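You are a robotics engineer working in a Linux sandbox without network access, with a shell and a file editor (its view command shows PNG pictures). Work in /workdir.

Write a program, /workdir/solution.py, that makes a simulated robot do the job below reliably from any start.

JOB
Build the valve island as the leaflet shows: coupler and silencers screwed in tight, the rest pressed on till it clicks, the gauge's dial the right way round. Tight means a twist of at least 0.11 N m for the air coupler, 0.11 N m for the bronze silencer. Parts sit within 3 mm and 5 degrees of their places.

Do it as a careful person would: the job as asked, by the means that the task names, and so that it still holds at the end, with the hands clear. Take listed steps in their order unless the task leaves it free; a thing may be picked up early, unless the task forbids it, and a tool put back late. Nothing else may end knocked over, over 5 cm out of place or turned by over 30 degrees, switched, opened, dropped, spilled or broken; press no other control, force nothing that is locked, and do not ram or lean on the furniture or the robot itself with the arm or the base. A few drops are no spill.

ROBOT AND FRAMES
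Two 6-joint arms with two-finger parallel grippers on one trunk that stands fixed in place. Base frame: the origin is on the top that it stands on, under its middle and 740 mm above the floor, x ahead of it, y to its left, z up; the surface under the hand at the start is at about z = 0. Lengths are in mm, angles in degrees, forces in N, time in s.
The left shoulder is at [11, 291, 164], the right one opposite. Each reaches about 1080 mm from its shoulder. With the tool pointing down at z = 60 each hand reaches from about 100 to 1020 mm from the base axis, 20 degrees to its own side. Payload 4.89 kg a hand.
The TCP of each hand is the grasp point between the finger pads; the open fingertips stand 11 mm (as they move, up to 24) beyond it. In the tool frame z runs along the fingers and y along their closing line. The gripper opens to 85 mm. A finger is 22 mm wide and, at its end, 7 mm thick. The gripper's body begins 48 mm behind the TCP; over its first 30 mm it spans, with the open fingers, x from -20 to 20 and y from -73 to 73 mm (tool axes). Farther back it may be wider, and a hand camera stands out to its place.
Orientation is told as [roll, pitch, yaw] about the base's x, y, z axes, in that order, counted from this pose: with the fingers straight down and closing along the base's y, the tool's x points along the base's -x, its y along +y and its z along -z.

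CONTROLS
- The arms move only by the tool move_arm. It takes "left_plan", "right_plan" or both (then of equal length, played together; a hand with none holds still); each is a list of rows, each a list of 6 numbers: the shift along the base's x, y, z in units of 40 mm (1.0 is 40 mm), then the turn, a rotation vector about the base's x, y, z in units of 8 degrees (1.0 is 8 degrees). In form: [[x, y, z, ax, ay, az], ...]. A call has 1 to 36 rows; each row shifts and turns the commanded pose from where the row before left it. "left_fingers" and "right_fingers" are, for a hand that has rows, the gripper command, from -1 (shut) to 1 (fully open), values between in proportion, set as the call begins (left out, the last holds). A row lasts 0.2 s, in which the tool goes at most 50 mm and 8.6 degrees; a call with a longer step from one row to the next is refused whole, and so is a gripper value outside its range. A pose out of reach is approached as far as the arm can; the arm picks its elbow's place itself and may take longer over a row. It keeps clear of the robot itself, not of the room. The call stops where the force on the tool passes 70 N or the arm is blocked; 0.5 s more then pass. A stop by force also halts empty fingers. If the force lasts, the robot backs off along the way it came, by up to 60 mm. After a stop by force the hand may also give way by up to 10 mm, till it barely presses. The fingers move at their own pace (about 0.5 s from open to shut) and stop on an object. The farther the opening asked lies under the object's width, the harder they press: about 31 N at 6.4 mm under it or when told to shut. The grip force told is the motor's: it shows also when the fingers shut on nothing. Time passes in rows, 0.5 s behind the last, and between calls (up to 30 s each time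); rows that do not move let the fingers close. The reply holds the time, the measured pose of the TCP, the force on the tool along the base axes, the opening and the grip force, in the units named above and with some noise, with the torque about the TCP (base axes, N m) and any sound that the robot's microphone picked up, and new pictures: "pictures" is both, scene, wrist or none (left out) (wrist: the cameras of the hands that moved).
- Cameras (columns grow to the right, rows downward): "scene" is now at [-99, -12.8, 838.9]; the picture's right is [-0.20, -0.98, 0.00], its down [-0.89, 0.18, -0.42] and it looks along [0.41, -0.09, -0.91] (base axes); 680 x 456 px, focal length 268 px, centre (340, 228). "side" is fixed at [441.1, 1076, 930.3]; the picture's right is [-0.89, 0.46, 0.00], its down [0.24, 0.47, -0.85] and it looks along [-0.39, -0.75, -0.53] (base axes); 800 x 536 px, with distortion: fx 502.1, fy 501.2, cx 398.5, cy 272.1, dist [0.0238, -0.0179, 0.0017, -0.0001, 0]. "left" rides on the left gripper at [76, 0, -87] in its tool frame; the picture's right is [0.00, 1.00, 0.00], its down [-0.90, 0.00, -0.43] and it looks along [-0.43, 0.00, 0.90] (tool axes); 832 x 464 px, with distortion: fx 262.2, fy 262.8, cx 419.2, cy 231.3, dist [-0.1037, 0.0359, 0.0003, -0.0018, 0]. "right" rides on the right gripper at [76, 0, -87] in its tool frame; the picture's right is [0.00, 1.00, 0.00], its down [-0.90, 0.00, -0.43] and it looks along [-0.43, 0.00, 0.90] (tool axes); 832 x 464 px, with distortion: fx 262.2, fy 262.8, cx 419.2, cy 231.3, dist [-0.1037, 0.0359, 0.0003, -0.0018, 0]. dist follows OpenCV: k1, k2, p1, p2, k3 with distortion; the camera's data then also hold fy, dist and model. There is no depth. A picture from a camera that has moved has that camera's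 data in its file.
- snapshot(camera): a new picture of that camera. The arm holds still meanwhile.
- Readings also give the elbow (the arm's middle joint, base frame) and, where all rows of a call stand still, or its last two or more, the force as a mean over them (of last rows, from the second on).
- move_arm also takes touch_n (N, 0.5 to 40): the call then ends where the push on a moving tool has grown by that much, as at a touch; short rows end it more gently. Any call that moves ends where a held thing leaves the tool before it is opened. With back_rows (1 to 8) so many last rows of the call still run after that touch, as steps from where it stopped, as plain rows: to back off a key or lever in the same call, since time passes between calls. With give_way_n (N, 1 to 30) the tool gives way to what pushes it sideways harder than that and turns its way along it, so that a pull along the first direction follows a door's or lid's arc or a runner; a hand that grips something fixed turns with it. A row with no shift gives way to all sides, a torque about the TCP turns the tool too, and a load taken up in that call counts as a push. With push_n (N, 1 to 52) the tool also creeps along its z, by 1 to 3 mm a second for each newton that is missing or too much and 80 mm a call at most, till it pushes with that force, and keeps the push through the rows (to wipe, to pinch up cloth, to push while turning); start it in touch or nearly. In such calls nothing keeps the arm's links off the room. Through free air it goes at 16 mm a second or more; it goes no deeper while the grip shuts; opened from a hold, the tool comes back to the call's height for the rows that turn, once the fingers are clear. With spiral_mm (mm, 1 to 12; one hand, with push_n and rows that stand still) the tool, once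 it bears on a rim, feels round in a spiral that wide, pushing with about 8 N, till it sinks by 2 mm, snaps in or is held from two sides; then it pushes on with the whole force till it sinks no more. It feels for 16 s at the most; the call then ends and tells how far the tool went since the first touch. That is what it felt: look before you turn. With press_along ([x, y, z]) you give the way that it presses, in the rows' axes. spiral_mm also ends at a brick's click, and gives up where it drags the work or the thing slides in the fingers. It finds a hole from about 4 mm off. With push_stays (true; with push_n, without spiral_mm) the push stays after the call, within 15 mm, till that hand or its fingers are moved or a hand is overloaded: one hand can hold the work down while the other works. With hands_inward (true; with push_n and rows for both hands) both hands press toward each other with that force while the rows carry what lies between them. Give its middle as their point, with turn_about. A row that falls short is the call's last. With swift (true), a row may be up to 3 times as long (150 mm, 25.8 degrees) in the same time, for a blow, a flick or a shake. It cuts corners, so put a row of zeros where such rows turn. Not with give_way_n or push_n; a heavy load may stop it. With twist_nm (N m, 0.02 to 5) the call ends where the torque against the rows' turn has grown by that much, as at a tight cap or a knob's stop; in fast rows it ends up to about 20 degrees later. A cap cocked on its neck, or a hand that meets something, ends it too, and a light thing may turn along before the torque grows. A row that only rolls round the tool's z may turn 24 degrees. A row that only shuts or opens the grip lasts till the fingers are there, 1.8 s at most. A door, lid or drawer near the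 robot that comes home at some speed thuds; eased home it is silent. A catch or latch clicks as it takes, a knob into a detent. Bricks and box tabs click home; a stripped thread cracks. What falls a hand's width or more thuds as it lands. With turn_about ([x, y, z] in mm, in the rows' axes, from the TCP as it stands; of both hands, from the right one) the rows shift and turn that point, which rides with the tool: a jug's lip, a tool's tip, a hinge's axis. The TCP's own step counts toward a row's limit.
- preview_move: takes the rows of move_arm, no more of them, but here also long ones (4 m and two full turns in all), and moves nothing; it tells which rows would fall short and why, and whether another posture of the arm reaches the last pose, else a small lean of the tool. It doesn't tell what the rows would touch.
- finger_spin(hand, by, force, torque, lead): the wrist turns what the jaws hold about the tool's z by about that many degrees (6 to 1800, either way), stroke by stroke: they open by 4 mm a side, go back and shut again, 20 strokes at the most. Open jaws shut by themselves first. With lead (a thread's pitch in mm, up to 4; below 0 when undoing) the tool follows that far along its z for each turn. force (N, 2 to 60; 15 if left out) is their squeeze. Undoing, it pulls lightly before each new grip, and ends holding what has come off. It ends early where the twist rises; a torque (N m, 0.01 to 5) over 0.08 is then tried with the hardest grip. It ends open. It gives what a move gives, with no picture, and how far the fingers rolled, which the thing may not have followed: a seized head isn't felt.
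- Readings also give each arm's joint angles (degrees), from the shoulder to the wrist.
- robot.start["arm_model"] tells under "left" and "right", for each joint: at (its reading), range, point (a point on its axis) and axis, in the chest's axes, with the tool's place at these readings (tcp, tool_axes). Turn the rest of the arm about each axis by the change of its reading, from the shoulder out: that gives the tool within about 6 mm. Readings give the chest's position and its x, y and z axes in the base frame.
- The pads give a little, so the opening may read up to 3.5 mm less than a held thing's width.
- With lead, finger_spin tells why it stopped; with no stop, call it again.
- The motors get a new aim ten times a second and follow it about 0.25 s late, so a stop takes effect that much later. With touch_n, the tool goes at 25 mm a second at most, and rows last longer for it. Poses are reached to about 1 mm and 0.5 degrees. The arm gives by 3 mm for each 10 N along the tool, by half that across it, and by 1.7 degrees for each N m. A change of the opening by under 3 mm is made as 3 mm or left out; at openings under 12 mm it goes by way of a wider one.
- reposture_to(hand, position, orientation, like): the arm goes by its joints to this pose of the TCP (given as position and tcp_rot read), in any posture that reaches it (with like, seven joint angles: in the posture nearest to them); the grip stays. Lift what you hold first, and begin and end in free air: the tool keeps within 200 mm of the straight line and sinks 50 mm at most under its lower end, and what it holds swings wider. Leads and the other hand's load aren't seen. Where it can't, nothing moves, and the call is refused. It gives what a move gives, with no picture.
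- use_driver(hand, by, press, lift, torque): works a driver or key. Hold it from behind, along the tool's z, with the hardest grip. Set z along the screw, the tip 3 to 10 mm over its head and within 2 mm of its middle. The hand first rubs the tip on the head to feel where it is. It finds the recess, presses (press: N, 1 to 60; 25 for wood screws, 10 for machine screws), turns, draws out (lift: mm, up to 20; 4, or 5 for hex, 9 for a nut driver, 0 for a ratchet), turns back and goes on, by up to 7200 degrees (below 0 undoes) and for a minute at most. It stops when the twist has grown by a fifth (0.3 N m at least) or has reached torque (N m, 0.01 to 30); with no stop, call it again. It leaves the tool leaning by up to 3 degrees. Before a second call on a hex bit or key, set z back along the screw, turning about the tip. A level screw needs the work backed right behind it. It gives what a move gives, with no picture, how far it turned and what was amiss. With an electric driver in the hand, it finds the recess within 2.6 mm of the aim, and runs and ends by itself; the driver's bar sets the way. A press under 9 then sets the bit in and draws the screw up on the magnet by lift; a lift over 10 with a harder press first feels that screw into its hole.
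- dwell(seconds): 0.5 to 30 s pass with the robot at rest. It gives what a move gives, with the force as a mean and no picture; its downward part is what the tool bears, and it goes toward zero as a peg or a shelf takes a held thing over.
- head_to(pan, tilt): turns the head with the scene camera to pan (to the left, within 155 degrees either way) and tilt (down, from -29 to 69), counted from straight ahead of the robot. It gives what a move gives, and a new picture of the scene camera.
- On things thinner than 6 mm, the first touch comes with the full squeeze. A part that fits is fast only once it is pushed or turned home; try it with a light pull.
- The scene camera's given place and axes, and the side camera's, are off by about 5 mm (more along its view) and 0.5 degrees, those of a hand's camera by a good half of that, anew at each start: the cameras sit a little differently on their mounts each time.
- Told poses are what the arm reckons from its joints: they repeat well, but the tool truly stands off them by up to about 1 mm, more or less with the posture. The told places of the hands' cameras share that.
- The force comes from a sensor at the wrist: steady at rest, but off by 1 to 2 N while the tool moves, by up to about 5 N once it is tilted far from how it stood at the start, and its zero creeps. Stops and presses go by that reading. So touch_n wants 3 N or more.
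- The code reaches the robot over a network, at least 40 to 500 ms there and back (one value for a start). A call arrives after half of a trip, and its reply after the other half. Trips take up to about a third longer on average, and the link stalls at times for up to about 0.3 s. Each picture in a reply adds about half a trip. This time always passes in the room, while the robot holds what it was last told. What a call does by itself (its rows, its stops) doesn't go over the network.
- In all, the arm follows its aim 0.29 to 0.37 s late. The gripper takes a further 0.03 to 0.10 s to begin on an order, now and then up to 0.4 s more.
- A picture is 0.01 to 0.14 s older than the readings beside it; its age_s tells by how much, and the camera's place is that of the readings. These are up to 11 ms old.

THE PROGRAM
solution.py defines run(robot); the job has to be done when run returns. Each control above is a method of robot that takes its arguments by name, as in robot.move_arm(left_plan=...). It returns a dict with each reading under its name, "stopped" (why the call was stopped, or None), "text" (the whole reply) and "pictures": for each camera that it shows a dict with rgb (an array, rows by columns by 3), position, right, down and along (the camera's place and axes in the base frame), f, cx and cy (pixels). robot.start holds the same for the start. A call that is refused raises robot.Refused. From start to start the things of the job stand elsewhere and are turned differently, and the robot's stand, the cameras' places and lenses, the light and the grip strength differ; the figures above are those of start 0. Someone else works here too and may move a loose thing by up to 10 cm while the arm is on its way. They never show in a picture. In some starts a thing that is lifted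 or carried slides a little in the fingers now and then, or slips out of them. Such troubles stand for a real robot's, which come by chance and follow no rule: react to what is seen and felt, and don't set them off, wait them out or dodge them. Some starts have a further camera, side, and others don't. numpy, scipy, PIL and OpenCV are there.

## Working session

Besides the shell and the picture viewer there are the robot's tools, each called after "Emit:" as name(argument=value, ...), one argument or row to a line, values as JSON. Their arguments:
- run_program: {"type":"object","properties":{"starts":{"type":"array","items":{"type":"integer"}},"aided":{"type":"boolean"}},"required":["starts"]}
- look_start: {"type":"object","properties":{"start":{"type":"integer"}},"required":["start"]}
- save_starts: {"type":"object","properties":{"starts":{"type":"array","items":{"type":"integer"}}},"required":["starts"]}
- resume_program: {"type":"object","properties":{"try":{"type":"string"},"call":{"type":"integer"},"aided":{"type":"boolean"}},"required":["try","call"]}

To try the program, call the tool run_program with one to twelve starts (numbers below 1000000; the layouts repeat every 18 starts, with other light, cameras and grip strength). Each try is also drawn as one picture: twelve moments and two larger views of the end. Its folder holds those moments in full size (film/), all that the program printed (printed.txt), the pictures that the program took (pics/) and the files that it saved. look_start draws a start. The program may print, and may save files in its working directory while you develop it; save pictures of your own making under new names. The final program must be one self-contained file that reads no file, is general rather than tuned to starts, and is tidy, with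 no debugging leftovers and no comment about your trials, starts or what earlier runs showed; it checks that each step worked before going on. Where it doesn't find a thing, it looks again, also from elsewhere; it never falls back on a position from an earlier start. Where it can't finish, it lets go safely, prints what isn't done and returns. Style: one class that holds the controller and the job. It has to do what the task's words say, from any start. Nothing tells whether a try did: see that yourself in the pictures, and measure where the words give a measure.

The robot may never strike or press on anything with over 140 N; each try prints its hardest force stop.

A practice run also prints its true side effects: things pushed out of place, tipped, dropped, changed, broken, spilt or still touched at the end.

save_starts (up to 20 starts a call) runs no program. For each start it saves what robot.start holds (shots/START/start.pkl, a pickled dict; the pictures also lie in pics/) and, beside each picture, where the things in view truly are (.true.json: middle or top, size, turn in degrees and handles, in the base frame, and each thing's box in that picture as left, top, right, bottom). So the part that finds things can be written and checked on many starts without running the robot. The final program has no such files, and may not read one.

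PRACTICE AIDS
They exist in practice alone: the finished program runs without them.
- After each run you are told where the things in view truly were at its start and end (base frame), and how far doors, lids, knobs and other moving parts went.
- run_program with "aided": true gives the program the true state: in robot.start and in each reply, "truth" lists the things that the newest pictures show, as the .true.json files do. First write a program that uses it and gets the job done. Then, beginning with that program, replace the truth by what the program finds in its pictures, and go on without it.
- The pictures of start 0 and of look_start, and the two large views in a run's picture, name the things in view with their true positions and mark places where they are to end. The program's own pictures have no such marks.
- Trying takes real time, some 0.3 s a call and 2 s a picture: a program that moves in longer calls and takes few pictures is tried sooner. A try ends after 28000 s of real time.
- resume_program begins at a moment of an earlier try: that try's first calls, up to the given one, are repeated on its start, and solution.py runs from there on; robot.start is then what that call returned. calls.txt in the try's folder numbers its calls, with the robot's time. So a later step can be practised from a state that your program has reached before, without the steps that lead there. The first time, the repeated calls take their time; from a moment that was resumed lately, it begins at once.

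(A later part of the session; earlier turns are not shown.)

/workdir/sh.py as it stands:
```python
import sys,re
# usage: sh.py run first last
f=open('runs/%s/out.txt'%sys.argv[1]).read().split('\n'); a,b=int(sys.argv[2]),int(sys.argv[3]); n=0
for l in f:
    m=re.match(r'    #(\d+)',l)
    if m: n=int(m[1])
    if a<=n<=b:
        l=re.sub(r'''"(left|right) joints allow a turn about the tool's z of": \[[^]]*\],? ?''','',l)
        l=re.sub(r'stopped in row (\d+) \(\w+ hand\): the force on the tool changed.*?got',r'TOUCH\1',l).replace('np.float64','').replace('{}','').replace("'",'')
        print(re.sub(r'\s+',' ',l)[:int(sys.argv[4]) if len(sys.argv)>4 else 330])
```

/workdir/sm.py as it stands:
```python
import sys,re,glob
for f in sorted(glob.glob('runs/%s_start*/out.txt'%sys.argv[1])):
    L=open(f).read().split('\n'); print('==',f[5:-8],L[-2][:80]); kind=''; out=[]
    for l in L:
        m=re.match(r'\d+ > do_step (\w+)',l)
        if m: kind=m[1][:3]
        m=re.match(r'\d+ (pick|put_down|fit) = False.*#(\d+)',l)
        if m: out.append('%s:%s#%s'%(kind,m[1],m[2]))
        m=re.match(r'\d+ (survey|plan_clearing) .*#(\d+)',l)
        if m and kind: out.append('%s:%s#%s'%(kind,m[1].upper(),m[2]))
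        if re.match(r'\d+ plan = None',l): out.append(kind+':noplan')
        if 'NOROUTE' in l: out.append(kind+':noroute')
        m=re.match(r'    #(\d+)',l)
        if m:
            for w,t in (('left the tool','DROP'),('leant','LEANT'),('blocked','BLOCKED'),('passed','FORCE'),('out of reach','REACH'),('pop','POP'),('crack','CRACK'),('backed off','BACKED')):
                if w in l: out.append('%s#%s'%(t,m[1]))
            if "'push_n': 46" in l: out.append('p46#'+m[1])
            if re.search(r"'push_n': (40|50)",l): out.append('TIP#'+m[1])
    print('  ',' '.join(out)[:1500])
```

```bash
cd /workdir; python sh.py 025_start30 418 431 300; python sh.py 025_start34 447 470 250 | grep -v "^ #"; python sh.py 019_start22 379 391 260
```

```text
 #418 1256 move r n36 d[169.5 234.5 34.2] -> p[ 242.8 -417.3 129.2] r[ -7.2 -12.6 -175.2] F[-0.1 -0.8 -0.5] g16.0 
 #419 1257 move r n3 d[-17.5 26.4 -9.3] -> p[ 225.2 -391.1 120.2] r[ 0.2 -15.3 164.8] F[-0.4 -0.6 -0.8] g16.0 
 #420 1260 move r n2 d[ 0.7 0. -37.8] {touch_n: 4} -> p[ 225.4 -391.2 82.2] r[ -0.1 -14.8 165. ] F[ 0. 0. -0.4] g16.0 
 #421 1262 move r n9 d[ 0.5 0.1 -21.8] {touch_n: 3.5} -> p[ 226.5 -391.3 66.7] r[ -0.1 -14.8 165. ] F[-0.2 -0.8 -0.1] g16.0 row 9 (right hand): TOUCH 
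 #422 1270 move r n3 d[0. 0. 0.] {push_n: 38, spiral_mm: 4} -> p[ 226.7 -392.2 62.7] r[ -0.8 -15.7 166.1] F[0.5 0.2 2. ] g15.6 row 3 (right hand): SANK {right hand out of reach, approached as far as the arm can: "row 3 (row 3: the arm would meet the robots body; short by 0.0 mm and 0.0 degrees)", th
 #423 1276 move r n3 d[0. 0. 0.] {push_n: 46, spiral_mm: 4} -> p[ 227.5 -391.4 62.5] r[ -0.2 -17.2 165.8] F[-0.7 -0.9 1.3] g15.6 row 3 (right hand): SANK {the right tool went since the first touch: [0.9, 0.6, 0.0]}
 #424 1278 move r n2 d[0. 0. 0.] {right_fingers: -0.44} -> p[ 227.5 -391.4 62.5] r[ -0.2 -17.1 165.8] F[-0.3 -0.5 -1. ] g24.4 
 #425 1279 move r n3 d[ 0. 0. 55.] -> p[ 227.6 -391.6 116.8] r[ -0.2 -17.1 165.8] F[-0.6 0.2 -0.6] g24.4 
 #426 1280 move r n1 d[ -1.7 0.5 -18.6] {right_fingers: -1.0} -> p[ 226. -391.5 98.6] r[ 0.2 -15. 165.1] F[ 0.1 0. -0.6] g0.0 
 #427 1282 move r n1 d[-0.1 0.4 -5.4] {touch_n: 4} -> p[ 225.9 -390.7 93.5] r[ -0.3 -14.8 164.7] F[-0.5 -0.3 -0.6] g0.0 
 #428 1284 move r n7 d[ -0. -0.4 -15.3] {touch_n: 3.5} -> p[ 226. -390.3 84.3] r[ 0. -15.1 165. ] F[-0.3 -0.2 0.2] g0.0 row 6 (right hand): TOUCH 
 #429 1285 move r n5 d[0. 0. 0.] {push_n: 40} -> p[ 227.2 -391.3 82.4] r[ 0. -15.3 165. ] F[-5.7 6.2 37.9] g0.0 {heard: snap}
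 #430 1287 move r n3 d[ 0. 0. 55.] -> p[ 226. -390.7 124.9] r[ 0. -15.2 165. ] F[-0.4 0.8 -1. ] g0.0 
1287 fit = True (cpu 0.5, 259MB, #430)
1287 do_step = True (cpu 8.0, 259MB, #430)
1287 > do_step fitting [-40. 0. 25.]
1287 plan = [fitting right w16 gap31 cost105 pick[ 340.5 -841.5 28.5] lean30 place[ 403.3 -469.8 28.5] lean60 grip[20.5 0. 28.2] ] (cpu 4.7, 259MB, #430)
1287 > inspect [ 329.9 -838.6 8. ] right
 #431 1295 move r n11 d[ 74.3 -396.8 -37. ] {right_fingers: 1.0} -> p[ 300.1 -787.3 87.6] r[ -0.1 -0.1 120. ] F[-0.5 -0.5 -1. ] g84.8 
1294 fit = True (cpu 0.1, 304MB, #447)
1294 do_step = True (cpu 12.0, 304MB, #447)
1294 > do_step fitting [-40. -50. 25.]
1294 plan = None (cpu 4.3, 304MB, #447)
1294 > inspect [ 207.1 -285.9 8. ] right left
1305 inspect = <fitting [ 206.5 -285.2 8. ] t90 y-90 L0.81> (cpu 0.9, 304MB, #451)
 truth fitting [(push-in fitting, array([-0.5, -1.2, -0. ]))]
1305 plan = None (cpu 4.3, 304MB, #451)
1305 plan_clearing = None None (cpu 0.0, 304MB, #451)
1305 plan = None (cpu 4.4, 304MB, #451)
1305 > inspect [ 206.5 -285.2 8. ] right left
1322 inspect = <fitting [ 206.7 -285.1 8. ] t90 y0 L0.85> (cpu 0.9, 304MB, #455)
 truth fitting [(push-in fitting, array([-0.3, -1.1, -0. ]))]
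1322 plan = None (cpu 4.4, 304MB, #455)
1322 plan_clearing = None None (cpu 0.0, 304MB, #455)
1322 plan = [fitting left w36 gap50 cost138 pick[ 203.3 -284.6 27.2] lean0 place[ 126.7 -198.3 27.2] lean0 grip[19.2 3.2 18.7] ] (cpu 4.3, 304MB, #455)
1322 > inspect [ 206.7 -285.1 8. ] left
1339 inspect = <fitting [ 206.8 -285.3 8. ] t90 y27 L0.84> (cpu 0.9, 304MB, #459)
 truth fitting [(push-in fitting, array([-0.2, -1.3, -0. ]))]
1339 plan = [fitting left w36 gap50 cost126 pick[ 203.3 -284.8 27.2] lean0 place[ 129. -204. 27.2] lean0 grip[19.2 3.2 18.7] ] (cpu 3.7, 304MB, #459)
1350 pick = True (cpu 0.0, 304MB, #463)
1360 put_down = True (cpu 0.1, 304MB, #468)
1360 plan = [fitting left w16 gap31 cost45 pick[ 141.4 -207.8 26.9] lean45 place[ 111.8 -166.9 31.3] lean45 grip[18.9 0. 31.3] ] (cpu 1.9, 304MB, #468)
1360 > inspect [ 129.5 -200.5 8. ] left
 #379 1198 move l n7 d[179.9 189.3 26.2] -> p[269.9 9.3 121.4] r[ 0. -0.3 44.9] F[-0.6 -0.2 0.4] g16.0 
 #380 1200 move l n2 d[ -0.1 0.5 -37.8] {touch_n: 4} -> p[269.9 10.1 83.5] r[-0.2 0.3 44.9] F[-0.8 0.6 0.5] g16.0 
 #381 1203 move l n9 d[ -0.1 -0.3 -21.9] {touch_n: 3.5} -> p[270.1 9.7 66.6] r[ 0.2 0. 44.9] F[-1. 0.2 1.1] g16.0 row 9 (left hand): TOUCH 
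 #382 1211 move l n3 d[0. 0. 0.] {push_n: 38, spiral_mm: 4} -> p[268.9 8.8 61.1] r[ 0. -1.8 45. ] F[-1. 0.7 4.3] g15.6 row 3 (left hand): the force on the tool passed its limit at 70 N (the readings are from after the stop) {the left tool went since the first 
 #383 1230 move l n3 d[0. 0. 0.] {push_n: 46, spiral_mm: 4} -> p[269.8 9.5 61.5] r[ 1. 0. 44.3] F[-0.8 0.7 0.8] g15.6 row 3 (left hand): SANK {the left tool went since the first touch: [0.9, 0.8, 0.5], stops so far: 1, the hardest at 70 N}
 #384 1232 move l n2 d[0. 0. 0.] {left_fingers: -0.44} -> p[269.9 9.4 61.3] r[ 0.9 0. 44.3] F[-0.7 0.5 0.9] g24.6 {stops so far: 1, the hardest at 70 N}
 #385 1234 move l n3 d[ 0. 0. 55.] -> p[269.9 9.5 115.2] r[ 0.8 0. 44.3] F[-0.4 0.2 0.1] g24.6 {stops so far: 1, the hardest at 70 N}
 #386 1235 move l n1 d[ -0.1 0.3 -15.8] {left_fingers: -1.0} -> p[270. 9.4 99.8] r[ 0.2 -0.1 44.8] F[-0.4 0.3 1.2] g0.0 {stops so far: 1, the hardest at 70 N}
 #387 1236 move l n1 d[-0.2 0.4 -5.4] {touch_n: 4} -> p[270.1 9.7 94.3] r[ 0.2 -0.1 44.8] F[-0.7 0.2 1.2] g0.0 {stops so far: 1, the hardest at 70 N}
 #388 1238 move l n6 d[ -0.3 0.1 -14.9] {touch_n: 3.5} -> p[270.1 10.1 84.1] r[-0.2 0.3 45.3] F[-0.7 -0.1 1.4] g0.0 row 6 (left hand): TOUCH {stops so far: 1, the hardest at 70 N}
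 #389 1240 move l n5 d[0. 0. 0.] {push_n: 40} -> p[270.4 9.5 82.5] r[-0.1 0.2 45.3] F[-8.3 8.5 40.7] g0.0 {heard: snap, stops so far: 1, the hardest at 70 N}
 #390 1242 move l n3 d[ 0. 0. 55.] -> p[269.6 10.2 122.5] r[-0.2 0.3 45.3] F[-0.2 0.1 0. ] g0.0 {stops so far: 1, the hardest at 70 N}
1242 fit = True (cpu 0.1, #390)
1242 do_step = True (cpu 16.3, #390)
1242 > do_step fitting [-40. 50. 25.]
1242 plan = [fitting left w16 gap31 cost67 pick[153.8 -55.9 28.3] lean15 place[ 130.5 -100.7 27.9] lean15 grip[20.3 0. 17.7] ] (cpu 5.3, #390)
1242 > inspect [154. -56.3 8. ] left
 #391 1248 move l n2 d[-65.3 -37.2 -34.7] {left_fingers: 1.0} -> p[204.3 -27. 88.4] r[-0.1 -0.3 29.8] F[-0.5 0.1 0.8] g85.0 {stops so far: 1, the hardest at 70 N}
```

Emit:
run_program(
  starts=[100,101,102,103,104,105,106,107],
  aided=true,
)

```text
start 100: the program ran to its end; ended at 1535 s after 536 calls; force stops 0; side effects: none; picture: runs/026_start100/film.png
truly, at the start (base frame, mm): air coupler middle [464.0, -232.0, 11.0], turned -77.0 degrees; bronze silencer middle [426.0, -365.0, 10.0], turned -70.0 degrees; bronze silencer middle [421.0, -493.0, 10.0], turned 2.0 degrees; orange solenoid valve middle [381.0, 291.0, 12.0], turned -38.0 degrees; blue solenoid valve middle [177.0, -73.0, 12.0], turned -155.0 degrees; green solenoid valve middle [137.0, 114.0, 12.0], turned -104.0 degrees; blue solenoid valve middle [458.0, 108.0, 26.0], turned -74.0 degrees; green solenoid valve middle [333.0, 175.0, 12.0], turned 64.0 degrees; push-in fitting middle [427.0, -206.0, 8.0], turned 179.0 degrees; push-in fitting middle [139.0, -180.0, 8.0], turned -36.0 degrees; push-in fitting middle [444.0, -80.0, 8.0], turned -150.0 degrees; push-in fitting middle [236.0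, -212.0, 11.0], turned 154.0 degrees; pressure gauge middle [334.0, -445.0, 19.0], turned 87.0 degrees; leaflet middle [620.0, -62.0, 133.0], turned -92.0 degrees; burnt punch middle [280.0, 405.0, 35.0], turned 90.0 degrees
truly, at the end (base frame, mm): air coupler middle [276.0, 58.0, 53.0], turned -160.0 degrees; bronze silencer middle [278.0, -238.0, 50.0], turned 104.0 degrees; bronze silencer middle [344.0, -238.0, 50.0], turned 17.0 degrees; orange solenoid valve middle [330.0, 10.0, 62.0], turned -90.0 degrees; blue solenoid valve middle [330.0, -140.0, 62.0], turned -90.0 degrees; green solenoid valve middle [330.0, -189.0, 62.0], turned -90.0 degrees; blue solenoid valve middle [330.0, -40.0, 62.0], turned -90.0 degrees; green solenoid valve middle [330.0, -90.0, 62.0], turned -90.0 degrees; push-in fitting middle [270.0, 10.0, 42.0], turned 1.0 degrees; push-in fitting middle [270.0, -90.0, 42.0], turned 39.0 degrees; push-in fitting middle [270.0, -190.0, 42.0], turned 44.0 degrees; push-in fitting middle [270.0, -40.0, 42.0], turned 88.0 degrees; push-in fitting middle [270.0, -140.0, 42.0], turned -64.0 degrees; pressure gauge middle [344.0, 58.0, 44.0], turned -90.0 degrees

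start 101: the program ran to its end; ended at 1508 s after 530 calls; force stops 0; side effects: none; picture: runs/026_start101/film.png
truly, at the start (base frame, mm): air coupler middle [371.0, -702.0, 11.0], turned -21.0 degrees; bronze silencer middle [365.0, -749.0, 10.0], turned -1.0 degrees; bronze silencer middle [338.0, -841.0, 10.0], turned -57.0 degrees; orange solenoid valve middle [201.0, -184.0, 12.0], turned 163.0 degrees; blue solenoid valve middle [26.0, -218.0, 12.0], turned -9.0 degrees; green solenoid valve middle [74.0, -108.0, 12.0], turned -127.0 degrees; blue solenoid valve middle [298.0, -148.0, 26.0], turned -72.0 degrees; green solenoid valve middle [385.0, -250.0, 12.0], turned 155.0 degrees; push-in fitting middle [450.0, -714.0, 8.0], turned -83.0 degrees; push-in fitting middle [314.0, -900.0, 8.0], turned 139.0 degrees; push-in fitting middle [103.0, -564.0, 8.0], turned 137.0 degrees; push-in fitting middle [371.0, -354.0, 8.0], turned -18.0 degrees; push-in fitting middle [423.0, -846.0, 8.0], turned -79.0 degrees; pressure gauge middle [250.0, -767.0, 28.0], turned -90.0 degrees; thumb nut middle [260.0, 202.0, 151.0], turned -90.0 degrees; burnt punch middle [230.0, 55.0, 35.0], turned 90.0 degrees
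truly, at the end (base frame, mm): air coupler middle [226.0, -292.0, 53.0], turned 73.0 degrees; bronze silencer middle [228.0, -588.0, 50.0], turned -131.0 degrees; bronze silencer middle [294.0, -588.0, 50.0], turned 76.0 degrees; orange solenoid valve middle [280.0, -340.0, 62.0], turned -90.0 degrees; blue solenoid valve middle [280.0, -490.0, 62.0], turned -90.0 degrees; green solenoid valve middle [280.0, -540.0, 62.0], turned -90.0 degrees; blue solenoid valve middle [280.0, -390.0, 62.0], turned -89.0 degrees; green solenoid valve middle [280.0, -440.0, 62.0], turned -90.0 degrees; push-in fitting middle [220.0, -440.0, 42.0], turned -56.0 degrees; push-in fitting middle [220.0, -540.0, 42.0], turned 20.0 degrees; push-in fitting middle [220.0, -340.0, 42.0], turned 13.0 degrees; push-in fitting middle [220.0, -390.0, 42.0], turned -83.0 degrees; push-in fitting middle [220.0, -490.0, 42.0], turned 147.0 degrees; pressure gauge middle [294.0, -292.0, 44.0], turned -90.0 degrees

start 102: the program ran to its end; ended at 2021 s after 654 calls; force stops 0; side effects: none; picture: runs/026_start102/film.png
truly, at the start (base frame, mm): air coupler middle [392.0, -645.0, 11.0], turned -107.0 degrees; bronze silencer middle [400.0, -756.0, 10.0], turned 92.0 degrees; bronze silencer middle [359.0, -778.0, 10.0], turned -11.0 degrees; orange solenoid valve middle [409.0, -74.0, 12.0], turned -48.0 degrees; blue solenoid valve middle [130.0, -256.0, 12.0], turned -163.0 degrees; green solenoid valve middle [127.0, -74.0, 12.0], turned 177.0 degrees; blue solenoid valve middle [277.0, -187.0, 12.0], turned -6.0 degrees; green solenoid valve middle [419.0, -377.0, 12.0], turned 151.0 degrees; push-in fitting middle [154.0, -761.0, 8.0], turned 69.0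 degrees; push-in fitting middle [331.0, -838.0, 8.0], turned 166.0 degrees; push-in fitting middle [80.0, -823.0, 8.0], turned 154.0 degrees; push-in fitting middle [211.0, -855.0, 8.0], turned 114.0 degrees; push-in fitting middle [138.0, -643.0, 8.0], turned 33.0 degrees; pressure gauge middle [260.0, -795.0, 19.0], turned -72.0 degrees; burnt punch middle [230.0, 55.0, 35.0], turned 90.0 degrees; thumb nut middle [260.0, 202.0, 151.0], turned -90.0 degrees
truly, at the end (base frame, mm): air coupler middle [226.0, -292.0, 53.0], turned -6.0 degrees; bronze silencer middle [294.0, -588.0, 50.0], turned 98.0 degrees; bronze silencer middle [228.0, -588.0, 50.0], turned 17.0 degrees; orange solenoid valve middle [280.0, -340.0, 62.0], turned -90.0 degrees; blue solenoid valve middle [280.0, -489.0, 62.0], turned -90.0 degrees; green solenoid valve middle [280.0, -540.0, 62.0], turned -90.0 degrees; blue solenoid valve middle [280.0, -390.0, 62.0], turned -89.0 degrees; green solenoid valve middle [280.0, -440.0, 62.0], turned -91.0 degrees; push-in fitting middle [220.0, -390.0, 42.0], turned -119.0 degrees; push-in fitting middle [220.0, -490.0, 42.0], turned 13.0 degrees; push-in fitting middle [220.0, -540.0, 42.0], turned -141.0 degrees; push-in fitting middle [220.0, -440.0, 42.0], turned 80.0 degrees; push-in fitting middle [220.0, -340.0, 42.0], turned 36.0 degrees; pressure gauge middle [294.0, -292.0, 44.0], turned -90.0 degrees

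start 103: the program ran to its end; ended at 1609 s after 533 calls; force stops 0; side effects: none; picture: runs/026_start103/film.png
truly, at the start (base frame, mm): air coupler middle [353.0, -180.0, 14.0], turned -122.0 degrees; bronze silencer middle [397.0, -192.0, 10.0], turned -136.0 degrees; bronze silencer middle [362.0, -317.0, 34.0], turned 90.0 degrees; orange solenoid valve middle [387.0, 443.0, 12.0], turned 60.0 degrees; blue solenoid valve middle [174.0, 144.0, 12.0], turned 69.0 degrees; green solenoid valve middle [133.0, 234.0, 12.0], turned -102.0 degrees; blue solenoid valve middle [260.0, 303.0, 26.0], turned -89.0 degrees; green solenoid valve middle [432.0, 249.0, 12.0], turned -116.0 degrees; push-in fitting middle [172.0, -113.0, 8.0], turned 143.0 degrees; push-in fitting middle [271.0, -387.0, 8.0], turned -8.0 degrees; push-in fitting middle [217.0, -80.0, 8.0], turned -171.0 degrees; push-in fitting middle [130.0, -196.0, 8.0], turned 38.0 degrees; push-in fitting middle [189.0, -174.0, 8.0], turned -6.0 degrees; pressure gauge middle [300.0, -317.0, 28.0], turned -90.0 degrees; leaflet middle [587.0, 12.0, 133.0], turned -91.0 degrees; burnt punch middle [280.0, 505.0, 35.0], turned 90.0 degrees
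truly, at the end (base frame, mm): air coupler middle [276.0, 158.0, 53.0], turned -121.0 degrees; bronze silencer middle [344.0, -138.0, 50.0], turned -167.0 degrees; bronze silencer middle [278.0, -138.0, 50.0], turned 134.0 degrees; orange solenoid valve middle [330.0, 111.0, 62.0], turned -90.0 degrees; blue solenoid valve middle [330.0, -40.0, 62.0], turned -90.0 degrees; green solenoid valve middle [330.0, -90.0, 62.0], turned -90.0 degrees; blue solenoid valve middle [330.0, 60.0, 62.0], turned -90.0 degrees; green solenoid valve middle [330.0, 10.0, 62.0], turned -90.0 degrees; push-in fitting middle [270.0, 60.0, 42.0], turned 51.0 degrees; push-in fitting middle [270.0, -90.0, 42.0], turned 156.0 degrees; push-in fitting middle [270.0, 110.0, 42.0], turned 87.0 degrees; push-in fitting middle [270.0, -40.0, 42.0], turned -32.0 degrees; push-in fitting middle [270.0, 10.0, 42.0], turned 101.0 degrees; pressure gauge middle [344.0, 158.0, 44.0], turned -90.0 degrees

start 104: the program ran to its end; ended at 1651 s after 586 calls; force stops 0; side effects: none; picture: runs/026_start104/film.png
truly, at the start (base frame, mm): air coupler middle [409.0, -316.0, 11.0], turned 84.0 degrees; bronze silencer middle [362.0, -370.0, 34.0], turned 90.0 degrees; bronze silencer middle [399.0, -448.0, 10.0], turned -178.0 degrees; orange solenoid valve middle [460.0, 257.0, 12.0], turned -9.0 degrees; blue solenoid valve middle [234.0, 181.0, 12.0], turned 50.0 degrees; green solenoid valve middle [299.0, 329.0, 12.0], turned -97.0 degrees; blue solenoid valve middle [447.0, 43.0, 12.0], turned -170.0 degrees; green solenoid valve middle [451.0, 161.0, 12.0], turned -148.0 degrees; push-in fitting middle [429.0, -200.0, 8.0], turned -58.0 degrees; push-in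 fitting middle [66.0, -171.0, 8.0], turned 82.0 degrees; push-in fitting middle [404.0, -95.0, 8.0], turned -93.0 degrees; push-in fitting middle [434.0, -258.0, 8.0], turned -63.0 degrees; pressure gauge middle [454.0, -483.0, 19.0], turned -72.0 degrees; leaflet middle [613.0, -147.0, 133.0], turned -87.0 degrees
truly, at the end (base frame, mm): air coupler middle [276.0, 58.0, 53.0], turned -73.0 degrees; bronze silencer middle [278.0, -238.0, 50.0], turned 75.0 degrees; bronze silencer middle [344.0, -238.0, 50.0], turned 62.0 degrees; orange solenoid valve middle [330.0, 10.0, 62.0], turned -90.0 degrees; blue solenoid valve middle [330.0, -139.0, 62.0], turned -90.0 degrees; green solenoid valve middle [330.0, -190.0, 62.0], turned -89.0 degrees; blue solenoid valve middle [330.0, -40.0, 62.0], turned -91.0 degrees; green solenoid valve middle [330.0, -90.0, 62.0], turned -89.0 degrees; push-in fitting middle [270.0, 10.0, 42.0], turned -5.0 degrees; push-in fitting middle [270.0, -90.0, 42.0], turned 48.0 degrees; push-in fitting middle [270.0, -140.0, 42.0], turned 115.0 degrees; push-in fitting middle [270.0, -40.0, 42.0], turned -24.0 degrees; push-in fitting middle [270.0, -190.0, 42.0], turned 151.0 degrees; pressure gauge middle [344.0, 58.0, 44.0], turned -90.0 degrees

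start 105: the program ran to its end; ended at 1653 s after 586 calls; force stops 0; side effects: none; picture: runs/026_start105/film.png
truly, at the start (base frame, mm): air coupler middle [456.0, -238.0, 11.0], turned 45.0 degrees; bronze silencer middle [393.0, -334.0, 10.0], turned 178.0 degrees; bronze silencer middle [396.0, -395.0, 10.0], turned -175.0 degrees; orange solenoid valve middle [365.0, 235.0, 26.0], turned -72.0 degrees; blue solenoid valve middle [219.0, 155.0, 12.0], turned 166.0 degrees; green solenoid valve middle [136.0, 123.0, 12.0], turned 101.0 degrees; blue solenoid valve middle [413.0, 103.0, 12.0], turned 139.0 degrees; green solenoid valve middle [478.0, 242.0, 12.0], turned -103.0 degrees; push-in fitting middle [216.0, -37.0, 8.0], turned -84.0 degrees; push-in fitting middle [430.0, -196.0, 8.0], turned 55.0 degrees; push-in fitting middle [417.0, -148.0, 8.0], turned 22.0 degrees; push-in fitting middle [477.0, -132.0, 8.0], turned -160.0 degrees; pressure gauge middle [290.0, -533.0, 19.0], turned -170.0 degrees; leaflet middle [609.0, -90.0, 133.0], turned -90.0 degrees
truly, at the end (base frame, mm): air coupler middle [276.0, 58.0, 53.0], turned 146.0 degrees; bronze silencer middle [278.0, -238.0, 50.0], turned 167.0 degrees; bronze silencer middle [344.0, -238.0, 50.0], turned -161.0 degrees; orange solenoid valve middle [330.0, 10.0, 62.0], turned -90.0 degrees; blue solenoid valve middle [330.0, -140.0, 62.0], turned -90.0 degrees; green solenoid valve middle [330.0, -90.0, 62.0], turned -90.0 degrees; blue solenoid valve middle [330.0, -40.0, 62.0], turned -89.0 degrees; green solenoid valve middle [330.0, -190.0, 62.0], turned -89.0 degrees; push-in fitting middle [270.0, -190.0, 42.0], turned -55.0 degrees; push-in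 fitting middle [270.0, -40.0, 42.0], turned -86.0 degrees; push-in fitting middle [270.0, -140.0, 42.0], turned -82.0 degrees; push-in fitting middle [270.0, 10.0, 42.0], turned 136.0 degrees; push-in fitting middle [270.0, -90.0, 42.0], turned -127.0 degrees; pressure gauge middle [344.0, 58.0, 44.0], turned -89.0 degrees

start 106: the program ran to its end; ended at 1681 s after 580 calls; force stops 0; side effects: none; picture: runs/026_start106/film.png
truly, at the start (base frame, mm): air coupler middle [400.0, -246.0, 11.0], turned -166.0 degrees; bronze silencer middle [362.0, -270.0, 34.0], turned 90.0 degrees; bronze silencer middle [425.0, -307.0, 10.0], turned 162.0 degrees; orange solenoid valve middle [400.0, 383.0, 12.0], turned 174.0 degrees; blue solenoid valve middle [114.0, 172.0, 12.0], turned -28.0 degrees; green solenoid valve middle [201.0, 379.0, 12.0], turned -48.0 degrees; blue solenoid valve middle [331.0, 260.0, 12.0], turned -41.0 degrees; green solenoid valve middle [464.0, 290.0, 12.0], turned -118.0 degrees; push-in fitting middle [464.0, -126.0, 8.0], turned -168.0 degrees; push-in fitting middle [144.0, -258.0, 8.0], turned 100.0 degrees; push-in fitting middle [295.0, -418.0, 8.0], turned 132.0 degrees; push-in fitting middle [435.0, -79.0, 8.0], turned 71.0 degrees; push-in fitting middle [207.0, -284.0, 8.0], turned 59.0 degrees; pressure gauge middle [432.0, -437.0, 19.0], turned 29.0 degrees; leaflet middle [615.0, -2.0, 133.0], turned -90.0 degrees
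truly, at the end (base frame, mm): air coupler middle [276.0, 158.0, 53.0], turned -130.0 degrees; bronze silencer middle [278.0, -138.0, 50.0], turned -127.0 degrees; bronze silencer middle [344.0, -138.0, 50.0], turned 85.0 degrees; orange solenoid valve middle [330.0, 110.0, 62.0], turned -90.0 degrees; blue solenoid valve middle [330.0, -40.0, 62.0], turned -90.0 degrees; green solenoid valve middle [330.0, -90.0, 62.0], turned -90.0 degrees; blue solenoid valve middle [330.0, 60.0, 62.0], turned -89.0 degrees; green solenoid valve middle [330.0, 10.0, 62.0], turned -89.0 degrees; push-in fitting middle [270.0, 60.0, 42.0], turned -41.0 degrees; push-in fitting middle [270.0, 10.0, 42.0], turned 86.0 degrees; push-in fitting middle [270.0, -90.0, 42.0], turned 86.0 degrees; push-in fitting middle [270.0, 110.0, 42.0], turned -119.0 degrees; push-in fitting middle [270.0, -40.0, 42.0], turned -122.0 degrees; pressure gauge middle [344.0, 158.0, 44.0], turned -90.0 degrees

start 107: the program ran to its end; ended at 1680 s after 553 calls; force stops 0; side effects: none; picture: runs/026_start107/film.png
truly, at the start (base frame, mm): air coupler middle [368.0, -294.0, 19.0], turned 1.0 degrees; bronze silencer middle [403.0, -376.0, 10.0], turned -175.0 degrees; bronze silencer middle [339.0, -493.0, 10.0], turned -37.0 degrees; orange solenoid valve middle [108.0, 81.0, 12.0], turned -165.0 degrees; blue solenoid valve middle [200.0, 115.0, 12.0], turned -47.0 degrees; green solenoid valve middle [115.0, 244.0, 12.0], turned -95.0 degrees; blue solenoid valve middle [316.0, 133.0, 12.0], turned -150.0 degrees; green solenoid valve middle [424.0, 148.0, 12.0], turned 13.0 degrees; push-in fitting middle [218.0, -169.0, 8.0], turned -6.0 degrees; push-in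 fitting middle [181.0, -232.0, 8.0], turned -72.0 degrees; push-in fitting middle [443.0, -239.0, 8.0], turned -3.0 degrees; push-in fitting middle [201.0, 3.0, 8.0], turned -144.0 degrees; push-in fitting middle [443.0, -65.0, 8.0], turned -104.0 degrees; pressure gauge middle [207.0, -399.0, 19.0], turned -168.0 degrees; leaflet middle [596.0, -78.0, 133.0], turned -84.0 degrees
truly, at the end (base frame, mm): air coupler middle [276.0, 58.0, 53.0], turned -60.0 degrees; bronze silencer middle [278.0, -238.0, 50.0], turned 104.0 degrees; bronze silencer middle [344.0, -238.0, 50.0], turned 151.0 degrees; orange solenoid valve middle [330.0, 10.0, 62.0], turned -89.0 degrees; blue solenoid valve middle [330.0, -140.0, 62.0], turned -89.0 degrees; green solenoid valve middle [330.0, -190.0, 62.0], turned -89.0 degrees; blue solenoid valve middle [330.0, -40.0, 62.0], turned -89.0 degrees; green solenoid valve middle [330.0, -90.0, 62.0], turned -90.0 degrees; push-in fitting middle [270.0, -90.0, 42.0], turned 87.0 degrees; push-in fitting middle [270.0, -190.0, 42.0], turned -93.0 degrees; push-in fitting middle [270.0, 10.0, 42.0], turned 73.0 degrees; push-in fitting middle [270.0, -40.0, 42.0], turned 9.0 degrees; push-in fitting middle [270.0, -140.0, 42.0], turned -79.0 degrees; pressure gauge middle [344.0, 58.0, 44.0], turned -91.0 degrees
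```

```bash
cd /workdir; rm -rf runs/*/pics; python sm.py 026
```

```text
== 026_start100 END 1534.5 cpu 138.607314695 fitted 14
   
== 026_start101 END 1508.0 cpu 88.158662315 fitted 14
   DROP#210 blu:pick#210 p46#341 TIP#347 p46#390 TIP#396 p46#438 TIP#444 p46#471 TIP#477 p46#504 TIP#510
== 026_start102 END 2020.5 cpu 103.019750334 fitted 14
   sil:fit#183 ora:put_down#222 DROP#252 ora:pick#252 DROP#265 ora:pick#265 DROP#414 gre:put_down#414 DROP#455 fit:pick#455 REACH#539
== 026_start103 END 1608.8 cpu 133.85968342 fitted 14
   cou:noplan cou:noplan cou:PLAN_CLEARING#81 fit:pick#469
== 026_start104 END 1651.0 cpu 134.618927151 fitted 14
   sil:noplan p46#369 TIP#375 p46#415 TIP#421 p46#490 TIP#496 fit:SURVEY#540
== 026_start105 END 1653.0 cpu 143.223330047 fitted 14
   DROP#112 cou:pick#112 sil:noplan DROP#266 gre:put_down#266 DROP#305 blu:pick#305 DROP#358 gre:pick#358
== 026_start106 END 1681.2 cpu 159.291904345 fitted 14
   sil:fit#135 p46#390 fit:noplan fit:noplan fit:PLAN_CLEARING#477 fit:noplan fit:noplan fit:PLAN_CLEARING#481 p46#520 TIP#526 p46#554 TIP#560
== 026_start107 END 1680.1 cpu 128.903418396 fitted 14
   
```

```bash
cd /workdir; python sh.py 026_start102 176 186 330 | cut -c1-330; echo; python sh.py 026_start106 127 137 330;  echo; python sh.py 026_start102 216 226 250
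```

```text
 #176 605 move r n3 d[ -0.2 -0.7 -55.2] {touch_n: 6} -> p[ 441. -768.6 36.9] r[-0.2 0.2 29.9] F[-0.4 0.2 0. ] g35.2 
 #177 607 move r n2 d[0. 0. 0.] {right_fingers: -1.0} -> p[ 441.3 -768.7 38.5] r[-0.2 0.2 29.9] F[-0.2 1.2 3.4] g19.2 
 #178 608 move r n3 d[ 0. 0. 55.] -> p[ 441.1 -768.5 91.8] r[ 0.1 0.4 29.9] F[ 0.2 0.1 -1.2] g19.2 
608 pick = True (cpu 0.0, 308MB, #178)
 #179 611 move r n8 d[-146.2 181.1 29.5] -> p[ 294.7 -587.7 120.5] r[ 0.1 0. -29.8] F[ 0.1 0.2 -1.1] g19.2 
 #180 614 move r n2 d[ 0. 0.5 -37.3] {touch_n: 4} -> p[ 294.7 -587. 84.2] r[ -0.4 0.1 -29.8] F[ 0.1 0.5 -0.7] g19.2 
 #181 616 move r n10 d[ 0. -0.2 -23. ] {touch_n: 3.5} -> p[ 294.6 -587.8 74.1] r[ -0.4 0.1 -29.9] F[ 0.1 0.6 -0.2] g19.2 row 7 (right hand): TOUCH 
 #182 634 move r n3 d[0. 0. 0.] {push_n: 8, spiral_mm: 4} -> p[ 295.2 -587.6 72.3] r[ -1.3 1.3 -29. ] F[-27.3 -20.3 1.4] g19.2 {the right tool went since the first touch: [0.6, 0.3, -1.8]}
 #183 635 move r n2 d[-0.5 0.4 48.9] -> p[ 301.7 -581.3 119.4] r[ 1.2 -0.8 -29.5] F[-0.3 0.3 -1.4] g18.8 
635 fit = False (cpu 0.0, 308MB, #183)
 #184 638 move r n8 d[ 139.5 -187. -27.9] -> p[ 441. -768.8 91.7] r[-0.2 -0.1 29.7] F[-0.3 0.6 -0.8] g18.8 
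 #185 641 move r n2 d[ 0.2 0.4 -45.9] {touch_n: 4} -> p[ 441.7 -768.5 47.1] r[ 0.2 0.1 30. ] F[0. 1.1 1. ] g18.8 
 #186 642 move r n7 d[ -0.5 0.1 -15.3] {touch_n: 3.5} -> p[ 441.8 -768.6 47.2] r[ 0.1 0.1 30. ] F[0.2 0.1 0.2] g18.8 row 2 (right hand): TOUCH 

 #127 337 move r n3 d[ 14.1 38. -13.6] {right_fingers: -0.18} -> p[ 361.2 -269.7 105.1] r[ 0.1 0. -135. ] F[0.7 0.5 0.1] g34.9 
 #128 340 move r n3 d[ 0.5 -0.4 -55.3] {touch_n: 6} -> p[ 361.6 -269.8 49.2] r[ 0.1 0. -135. ] F[0.4 0.8 0.2] g34.9 
 #129 342 move r n2 d[0. 0. 0.] {right_fingers: -1.0} -> p[ 361.5 -269.9 49.6] r[ 0.1 0. -135. ] F[0.1 0.7 1.2] g20.9 
 #130 343 move r n3 d[ 0. 0. 55.] -> p[ 361.7 -269.8 104.8] r[ 0.1 0. -135. ] F[ 0.2 1. -0.1] g20.9 
343 pick = True (cpu 0.0, 296MB, #130)
 #131 345 move r n4 d[-84.3 131.1 15.8] -> p[ 277.1 -139. 119.9] r[ 0.1 -0.2 -120. ] F[ 0.4 0.2 -0.6] g20.9 
 #132 347 move r n2 d[ 0.5 0.2 -37.1] {touch_n: 4} -> p[ 277.5 -139.3 82.9] r[ -0.3 0.1 -120. ] F[ 0.6 0.7 -0.2] g20.9 
 #133 349 move r n9 d[ 0.1 0.5 -22.1] {touch_n: 3.5} -> p[ 277.1 -138.1 69.8] r[ -0.3 0.1 -120. ] F[0. 0.7 0.3] g19.4 row 7 (right hand): TOUCH 
 #134 366 move r n3 d[0. 0. 0.] {push_n: 8, spiral_mm: 4} -> p[ 277.1 -139.1 71.5] r[ -0.7 0.9 -124. ] F[-5.5 31.8 1.7] g19.1 {the right tool went since the first touch: [-0.2, -0.9, 1.6]}
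 #135 368 move r n2 d[ 0.5 0.3 49.3] -> p[ 279.4 -146.9 119.6] r[ 0.9 -1.4 -119.8] F[0.3 0.6 0. ] g18.7 
368 fit = False (cpu 0.0, 296MB, #135)
 #136 369 move r n4 d[ 82.2 -123.6 -14.8] -> p[ 361.5 -270.5 105.9] r[ -0.2 0.2 -134.8] F[ 0.9 0.7 -0.2] g18.7 
 #137 372 move r n2 d[ 0.2 0.4 -47.1] {touch_n: 4} -> p[ 362.2 -270.3 68.2] r[ -0.2 0.1 -135.3] F[0.7 0.7 1.5] g18.7 row 2 (right hand): TOUCH 

 #216 794 move r n1 d[0.1 0. 0.9] -> p[412.3 -75. 22.8] r[ -0.1 -37.5 162.1] F[-1.3 -1. -0.2] g79.2 
 #217 796 move r n2 d[0. 0. 0.] {right_fingers: -1.0} -> p[412.2 -75.1 23. ] r[ 0.2 -37.5 161.9] F[-0.9 -0.7 0.1] g64.0 
 #218 798 move r n3 d[ 0. 0. 55.] -> p[411.9 -75.1 77.4] r[ 0.2 -37.5 161.9] F[-1.2 -0.7 -1.5] g64.0 
798 pick = True (cpu 0.0, 308MB, #218)
 #219 803 move r n18 d[-18.7 -5.5 6.1] -> p[393.1 -80. 84.4] r[ 0. 52.6 129.8] F[ 2.3 1.2 -2.8] g64.0 
 #220 806 move r n2 d[ 0. -0.8 -47. ] {touch_n: 4} -> p[393.6 -80.8 37.9] r[ 0.1 52.6 130.3] F[3. 0.7 0.8] g64.0 
 #221 807 move r n6 d[ -0.5 0. -14.5] {touch_n: 3.5} -> p[393.5 -80.7 37.9] r[ 0.1 52.6 130.3] F[ 3.3 1.2 -0.8] g64.0 row 2 (right hand): TOUCH 
 #222 809 move r n2 d[-0.4 -0.1 45.5] -> p[393.1 -81.5 83.5] r[ 0. 52.5 129.8] F[ 2.4 1.2 -3.6] g64.0 
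809 put_down = False (cpu 0.2, 308MB, #222)
 #223 814 move r n18 d[19.2 6. -6.2] -> p[411.8 -75.3 77.1] r[ -0.1 -37.7 162. ] F[-1.1 -0.6 -0.8] g64.0 
 #224 817 move r n2 d[ 0.6 0.4 -45.2] {touch_n: 4} -> p[412.8 -75.1 31.9] r[ -0.2 -37.5 162.1] F[-0.9 -1. -1.2] g64.0 
 #225 819 move r n6 d[ -0.4 0.2 -14. ] {touch_n: 3.5} -> p[412.5 -75. 23. ] r[ 0. -37.6 161.9] F[-0.6 -0.5 0.2] g64.0 row 6 (right hand): TOUCH 
 #226 821 move r n2 d[0. 0. 0.] {right_fingers: 0.69} -> p[412.5 -75.1 23. ] r[ 0. -37.6 161.5] F[-0.7 -0.7 0. ] g72.4 
```

```bash
cd /workdir; cat mock.py | head -40; cat tq.py | head -40; cat ts.py | head -30
```

```text
import geo,copy
class Mock:
    class Refused(Exception): pass
    def __init__(s,n):
        s.start=geo.start(n); s.st={k:v for k,v in s.start.items() if k not in('pictures','text','arm_model')}; s.short=0
        s.T={h:arm_shape(h,np.delete(s.start[h+'_joint angles'],2))[0] for h in MIRROR}
    def move_arm(s,**k):
        s.st={a:b for a,b in s.st.items() if 'reach' not in a}; s.st['stopped']=None
        for h in MIRROR:
            if h+'_plan' not in k: continue
            assert 1<=len(k[h+'_plan'])<=36
            for r in k[h+'_plan']:
                d=np.array(r[:3])*40; w=np.array(r[3:])*8; assert length(d)<=50 and length(w)<=8.6,(d,w)
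                T=s.T[h].copy(); T[:3,3]+=d; T[:3,:3]=Rotation.from_rotvec(w,degrees=True).as_matrix()@T[:3,:3]
                s.T[h]=T; s.st['time_s']+=0.2
            lo,hi=JOINT_LOW.copy(),JOINT_HIGH.copy(); JOINT_LOW[:]-=2; JOINT_HIGH[:]+=2
            q=joints_for(h,s.T[h]); JOINT_LOW[:]=lo; JOINT_HIGH[:]=hi
            if np.isnan(q).any(): s.st['out of reach']=1; s.short+=1; print('SHORT',h,s.T[h][:3,3]); continue
            s.st[h+'_joint angles']=list(np.insert(q,2,0)); s.st[h+'_position']=list(s.T[h][:3,3])
            s.st[h+'_tcp_rot']=list(Rotation.from_matrix((s.T[h]@TOOL_DOWN)[:3,:3]).as_euler('xyz',degrees=True))
            if h+'_fingers' in k: s.st[h+'_finger_gap']=(k[h+'_fingers']+1)*42.5
        s.st['time_s']+=0.9
        return dict(s.st)
MAN={0:(310,-90),1:(310,10),2:(310,10),3:(310,10),4:(310,-90),5:(310,10),6:(260,-40),7:(260,-240),8:(310,-90),9:(310,10),10:(310,-90),11:(260,-440),12:(260,-440),13:(310,10),14:(310,-90),15:(310,-90),16:(310,10),17:(310,-90)}
from tp import *
INV=pickle.load(open('inv.pkl','rb'))
for s,xy in eval(sys.argv[1]):
    m,b=setup(s); b.loose=[make_part([k for k in KINDS if k.name==n][0],P) for n,P in INV[s]]
    p=min(b.loose,key=lambda p:length(middle_of(p)[:2]-xy)); b.forget([p]); g=b.grips[p.kind.name]
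    print(s,p.kind.name,middle_of(p)-place_of(b.manifold),'axis',np.round(100*p.pose[:3,2]))
    T=alike(p.kind,p.pose)[:,None]@g.poses; lean=np.degrees(np.arccos(np.clip(-T[...,2,2],-1,1))); ok=(lean<63)&(abs(T[...,2,1])<.28)
    W=np.broadcast_to(g.widths,ok.shape)[ok]; L=np.broadcast_to(g.leans,ok.shape)[ok]; T=T[ok]; obs=b.obstacles()
    for w in np.unique(W):
        t=T[W==w]; balls=np.concatenate([hand_balls(w+6),hand_balls(w)[:20]]); pts=carried(t,balls[:,:3])
        D=np.array([(distance_to(o,pts)-balls[:,3]).min(1) for o in obs]); low=(pts[...,2]-balls[:,3]).min(1); r=np.where(low>1,D.min(0),-99); k=r.argmax()
        o=obs[D[:,k].argmin()]; bb=balls[(distance_to(o,pts[k])-balls[:,3]).argmin()]
        print('  w',w,'n',len(t),'handfree',(r>.8).sum(),'best %.1f lean'%r[k],L[W==w][k],'by',place_of(o.pose)-place_of(b.manifold),o.half,'ball',bb,end=' ')
        for h in MIRROR:
            q=joints_for(h,t[r>.8]); print(h,'ik',np.isfinite(q).all(1).sum(),'free',(b.clearance(h,q,balls)[0]>.8).sum(),end=' ')
        print()
    if len(sys.argv)>2:
      for h in MIRROR:
        t=T[W==W.min()]; q=joints_for(h,t); ok=np.isfinite(q).all(1); tool,links=arm_shape(h,q[ok]); sp={'w3':length((links["wrist 3"][0] - SHOULDER[h])[:, :2]) - 125}
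        for a,c,k in OWN_GAPS: sp[a+'/'+c]=capsule_gap(links[a],links[c])-k+6
        for i,o in enumerate(MAST):
            for n in list(links)[2:]: sp['mast%d/'%i+n]=capsule_gap(links[n],o)-22
        A=np.array(list(sp.values())); k=np.argsort(-A.min(0))[:40:8]; print(h,[(list(sp)[A[:,i].argmin()],round(A[:,i].min()),L[W==W.min()][ok][i]) for i in k])
from tp import *
def spare(h,q,gap=20):
    tool,links=arm_shape(h,q,gap); sp={'w3':length((links["wrist 3"][0] - SHOULDER[h])[:, :2]) - 125}
    for a,c,k in OWN_GAPS: sp[a+'/'+c]=capsule_gap(links[a],links[c])-k+6
    for i,o in enumerate(MAST):
        for n in list(links)[2:]: sp['mast%d/'%i+n]=capsule_gap(links[n],o)-22
    return list(sp),np.array(list(sp.values()))
if __name__=='__main__':
  for man in ((260,-240),(260,-440),(260,-40)):
    for kind,x,y in STEPS[:3]:
        for h in MIRROR:
            T=shift(man[0]+x,man[1]+y,25+HOVER*np.array([0,1]))[:,None]@turn('z',np.arange(0,360,15))@TOOL_DOWN; q=joints_for(h,T); ok=np.isfinite(q).all((0,2))
            if not ok.any(): print(man,kind.name,x,y,h,'no ik'); continue
            n,A=spare(h,q[:,ok].reshape(-1,6)); A=A.reshape(len(n),2,-1).min(1); m=A.min(0); print(man,kind.name,x,y,h,q[0,ok][0][:5],'best %.0f %s worst %.0f %s'%(m.max(),n[A[:,m.argmax()].argmin()],m.min(),n[A[:,m.argmin()].argmin()]),(m>8).sum(),ok.sum())
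```

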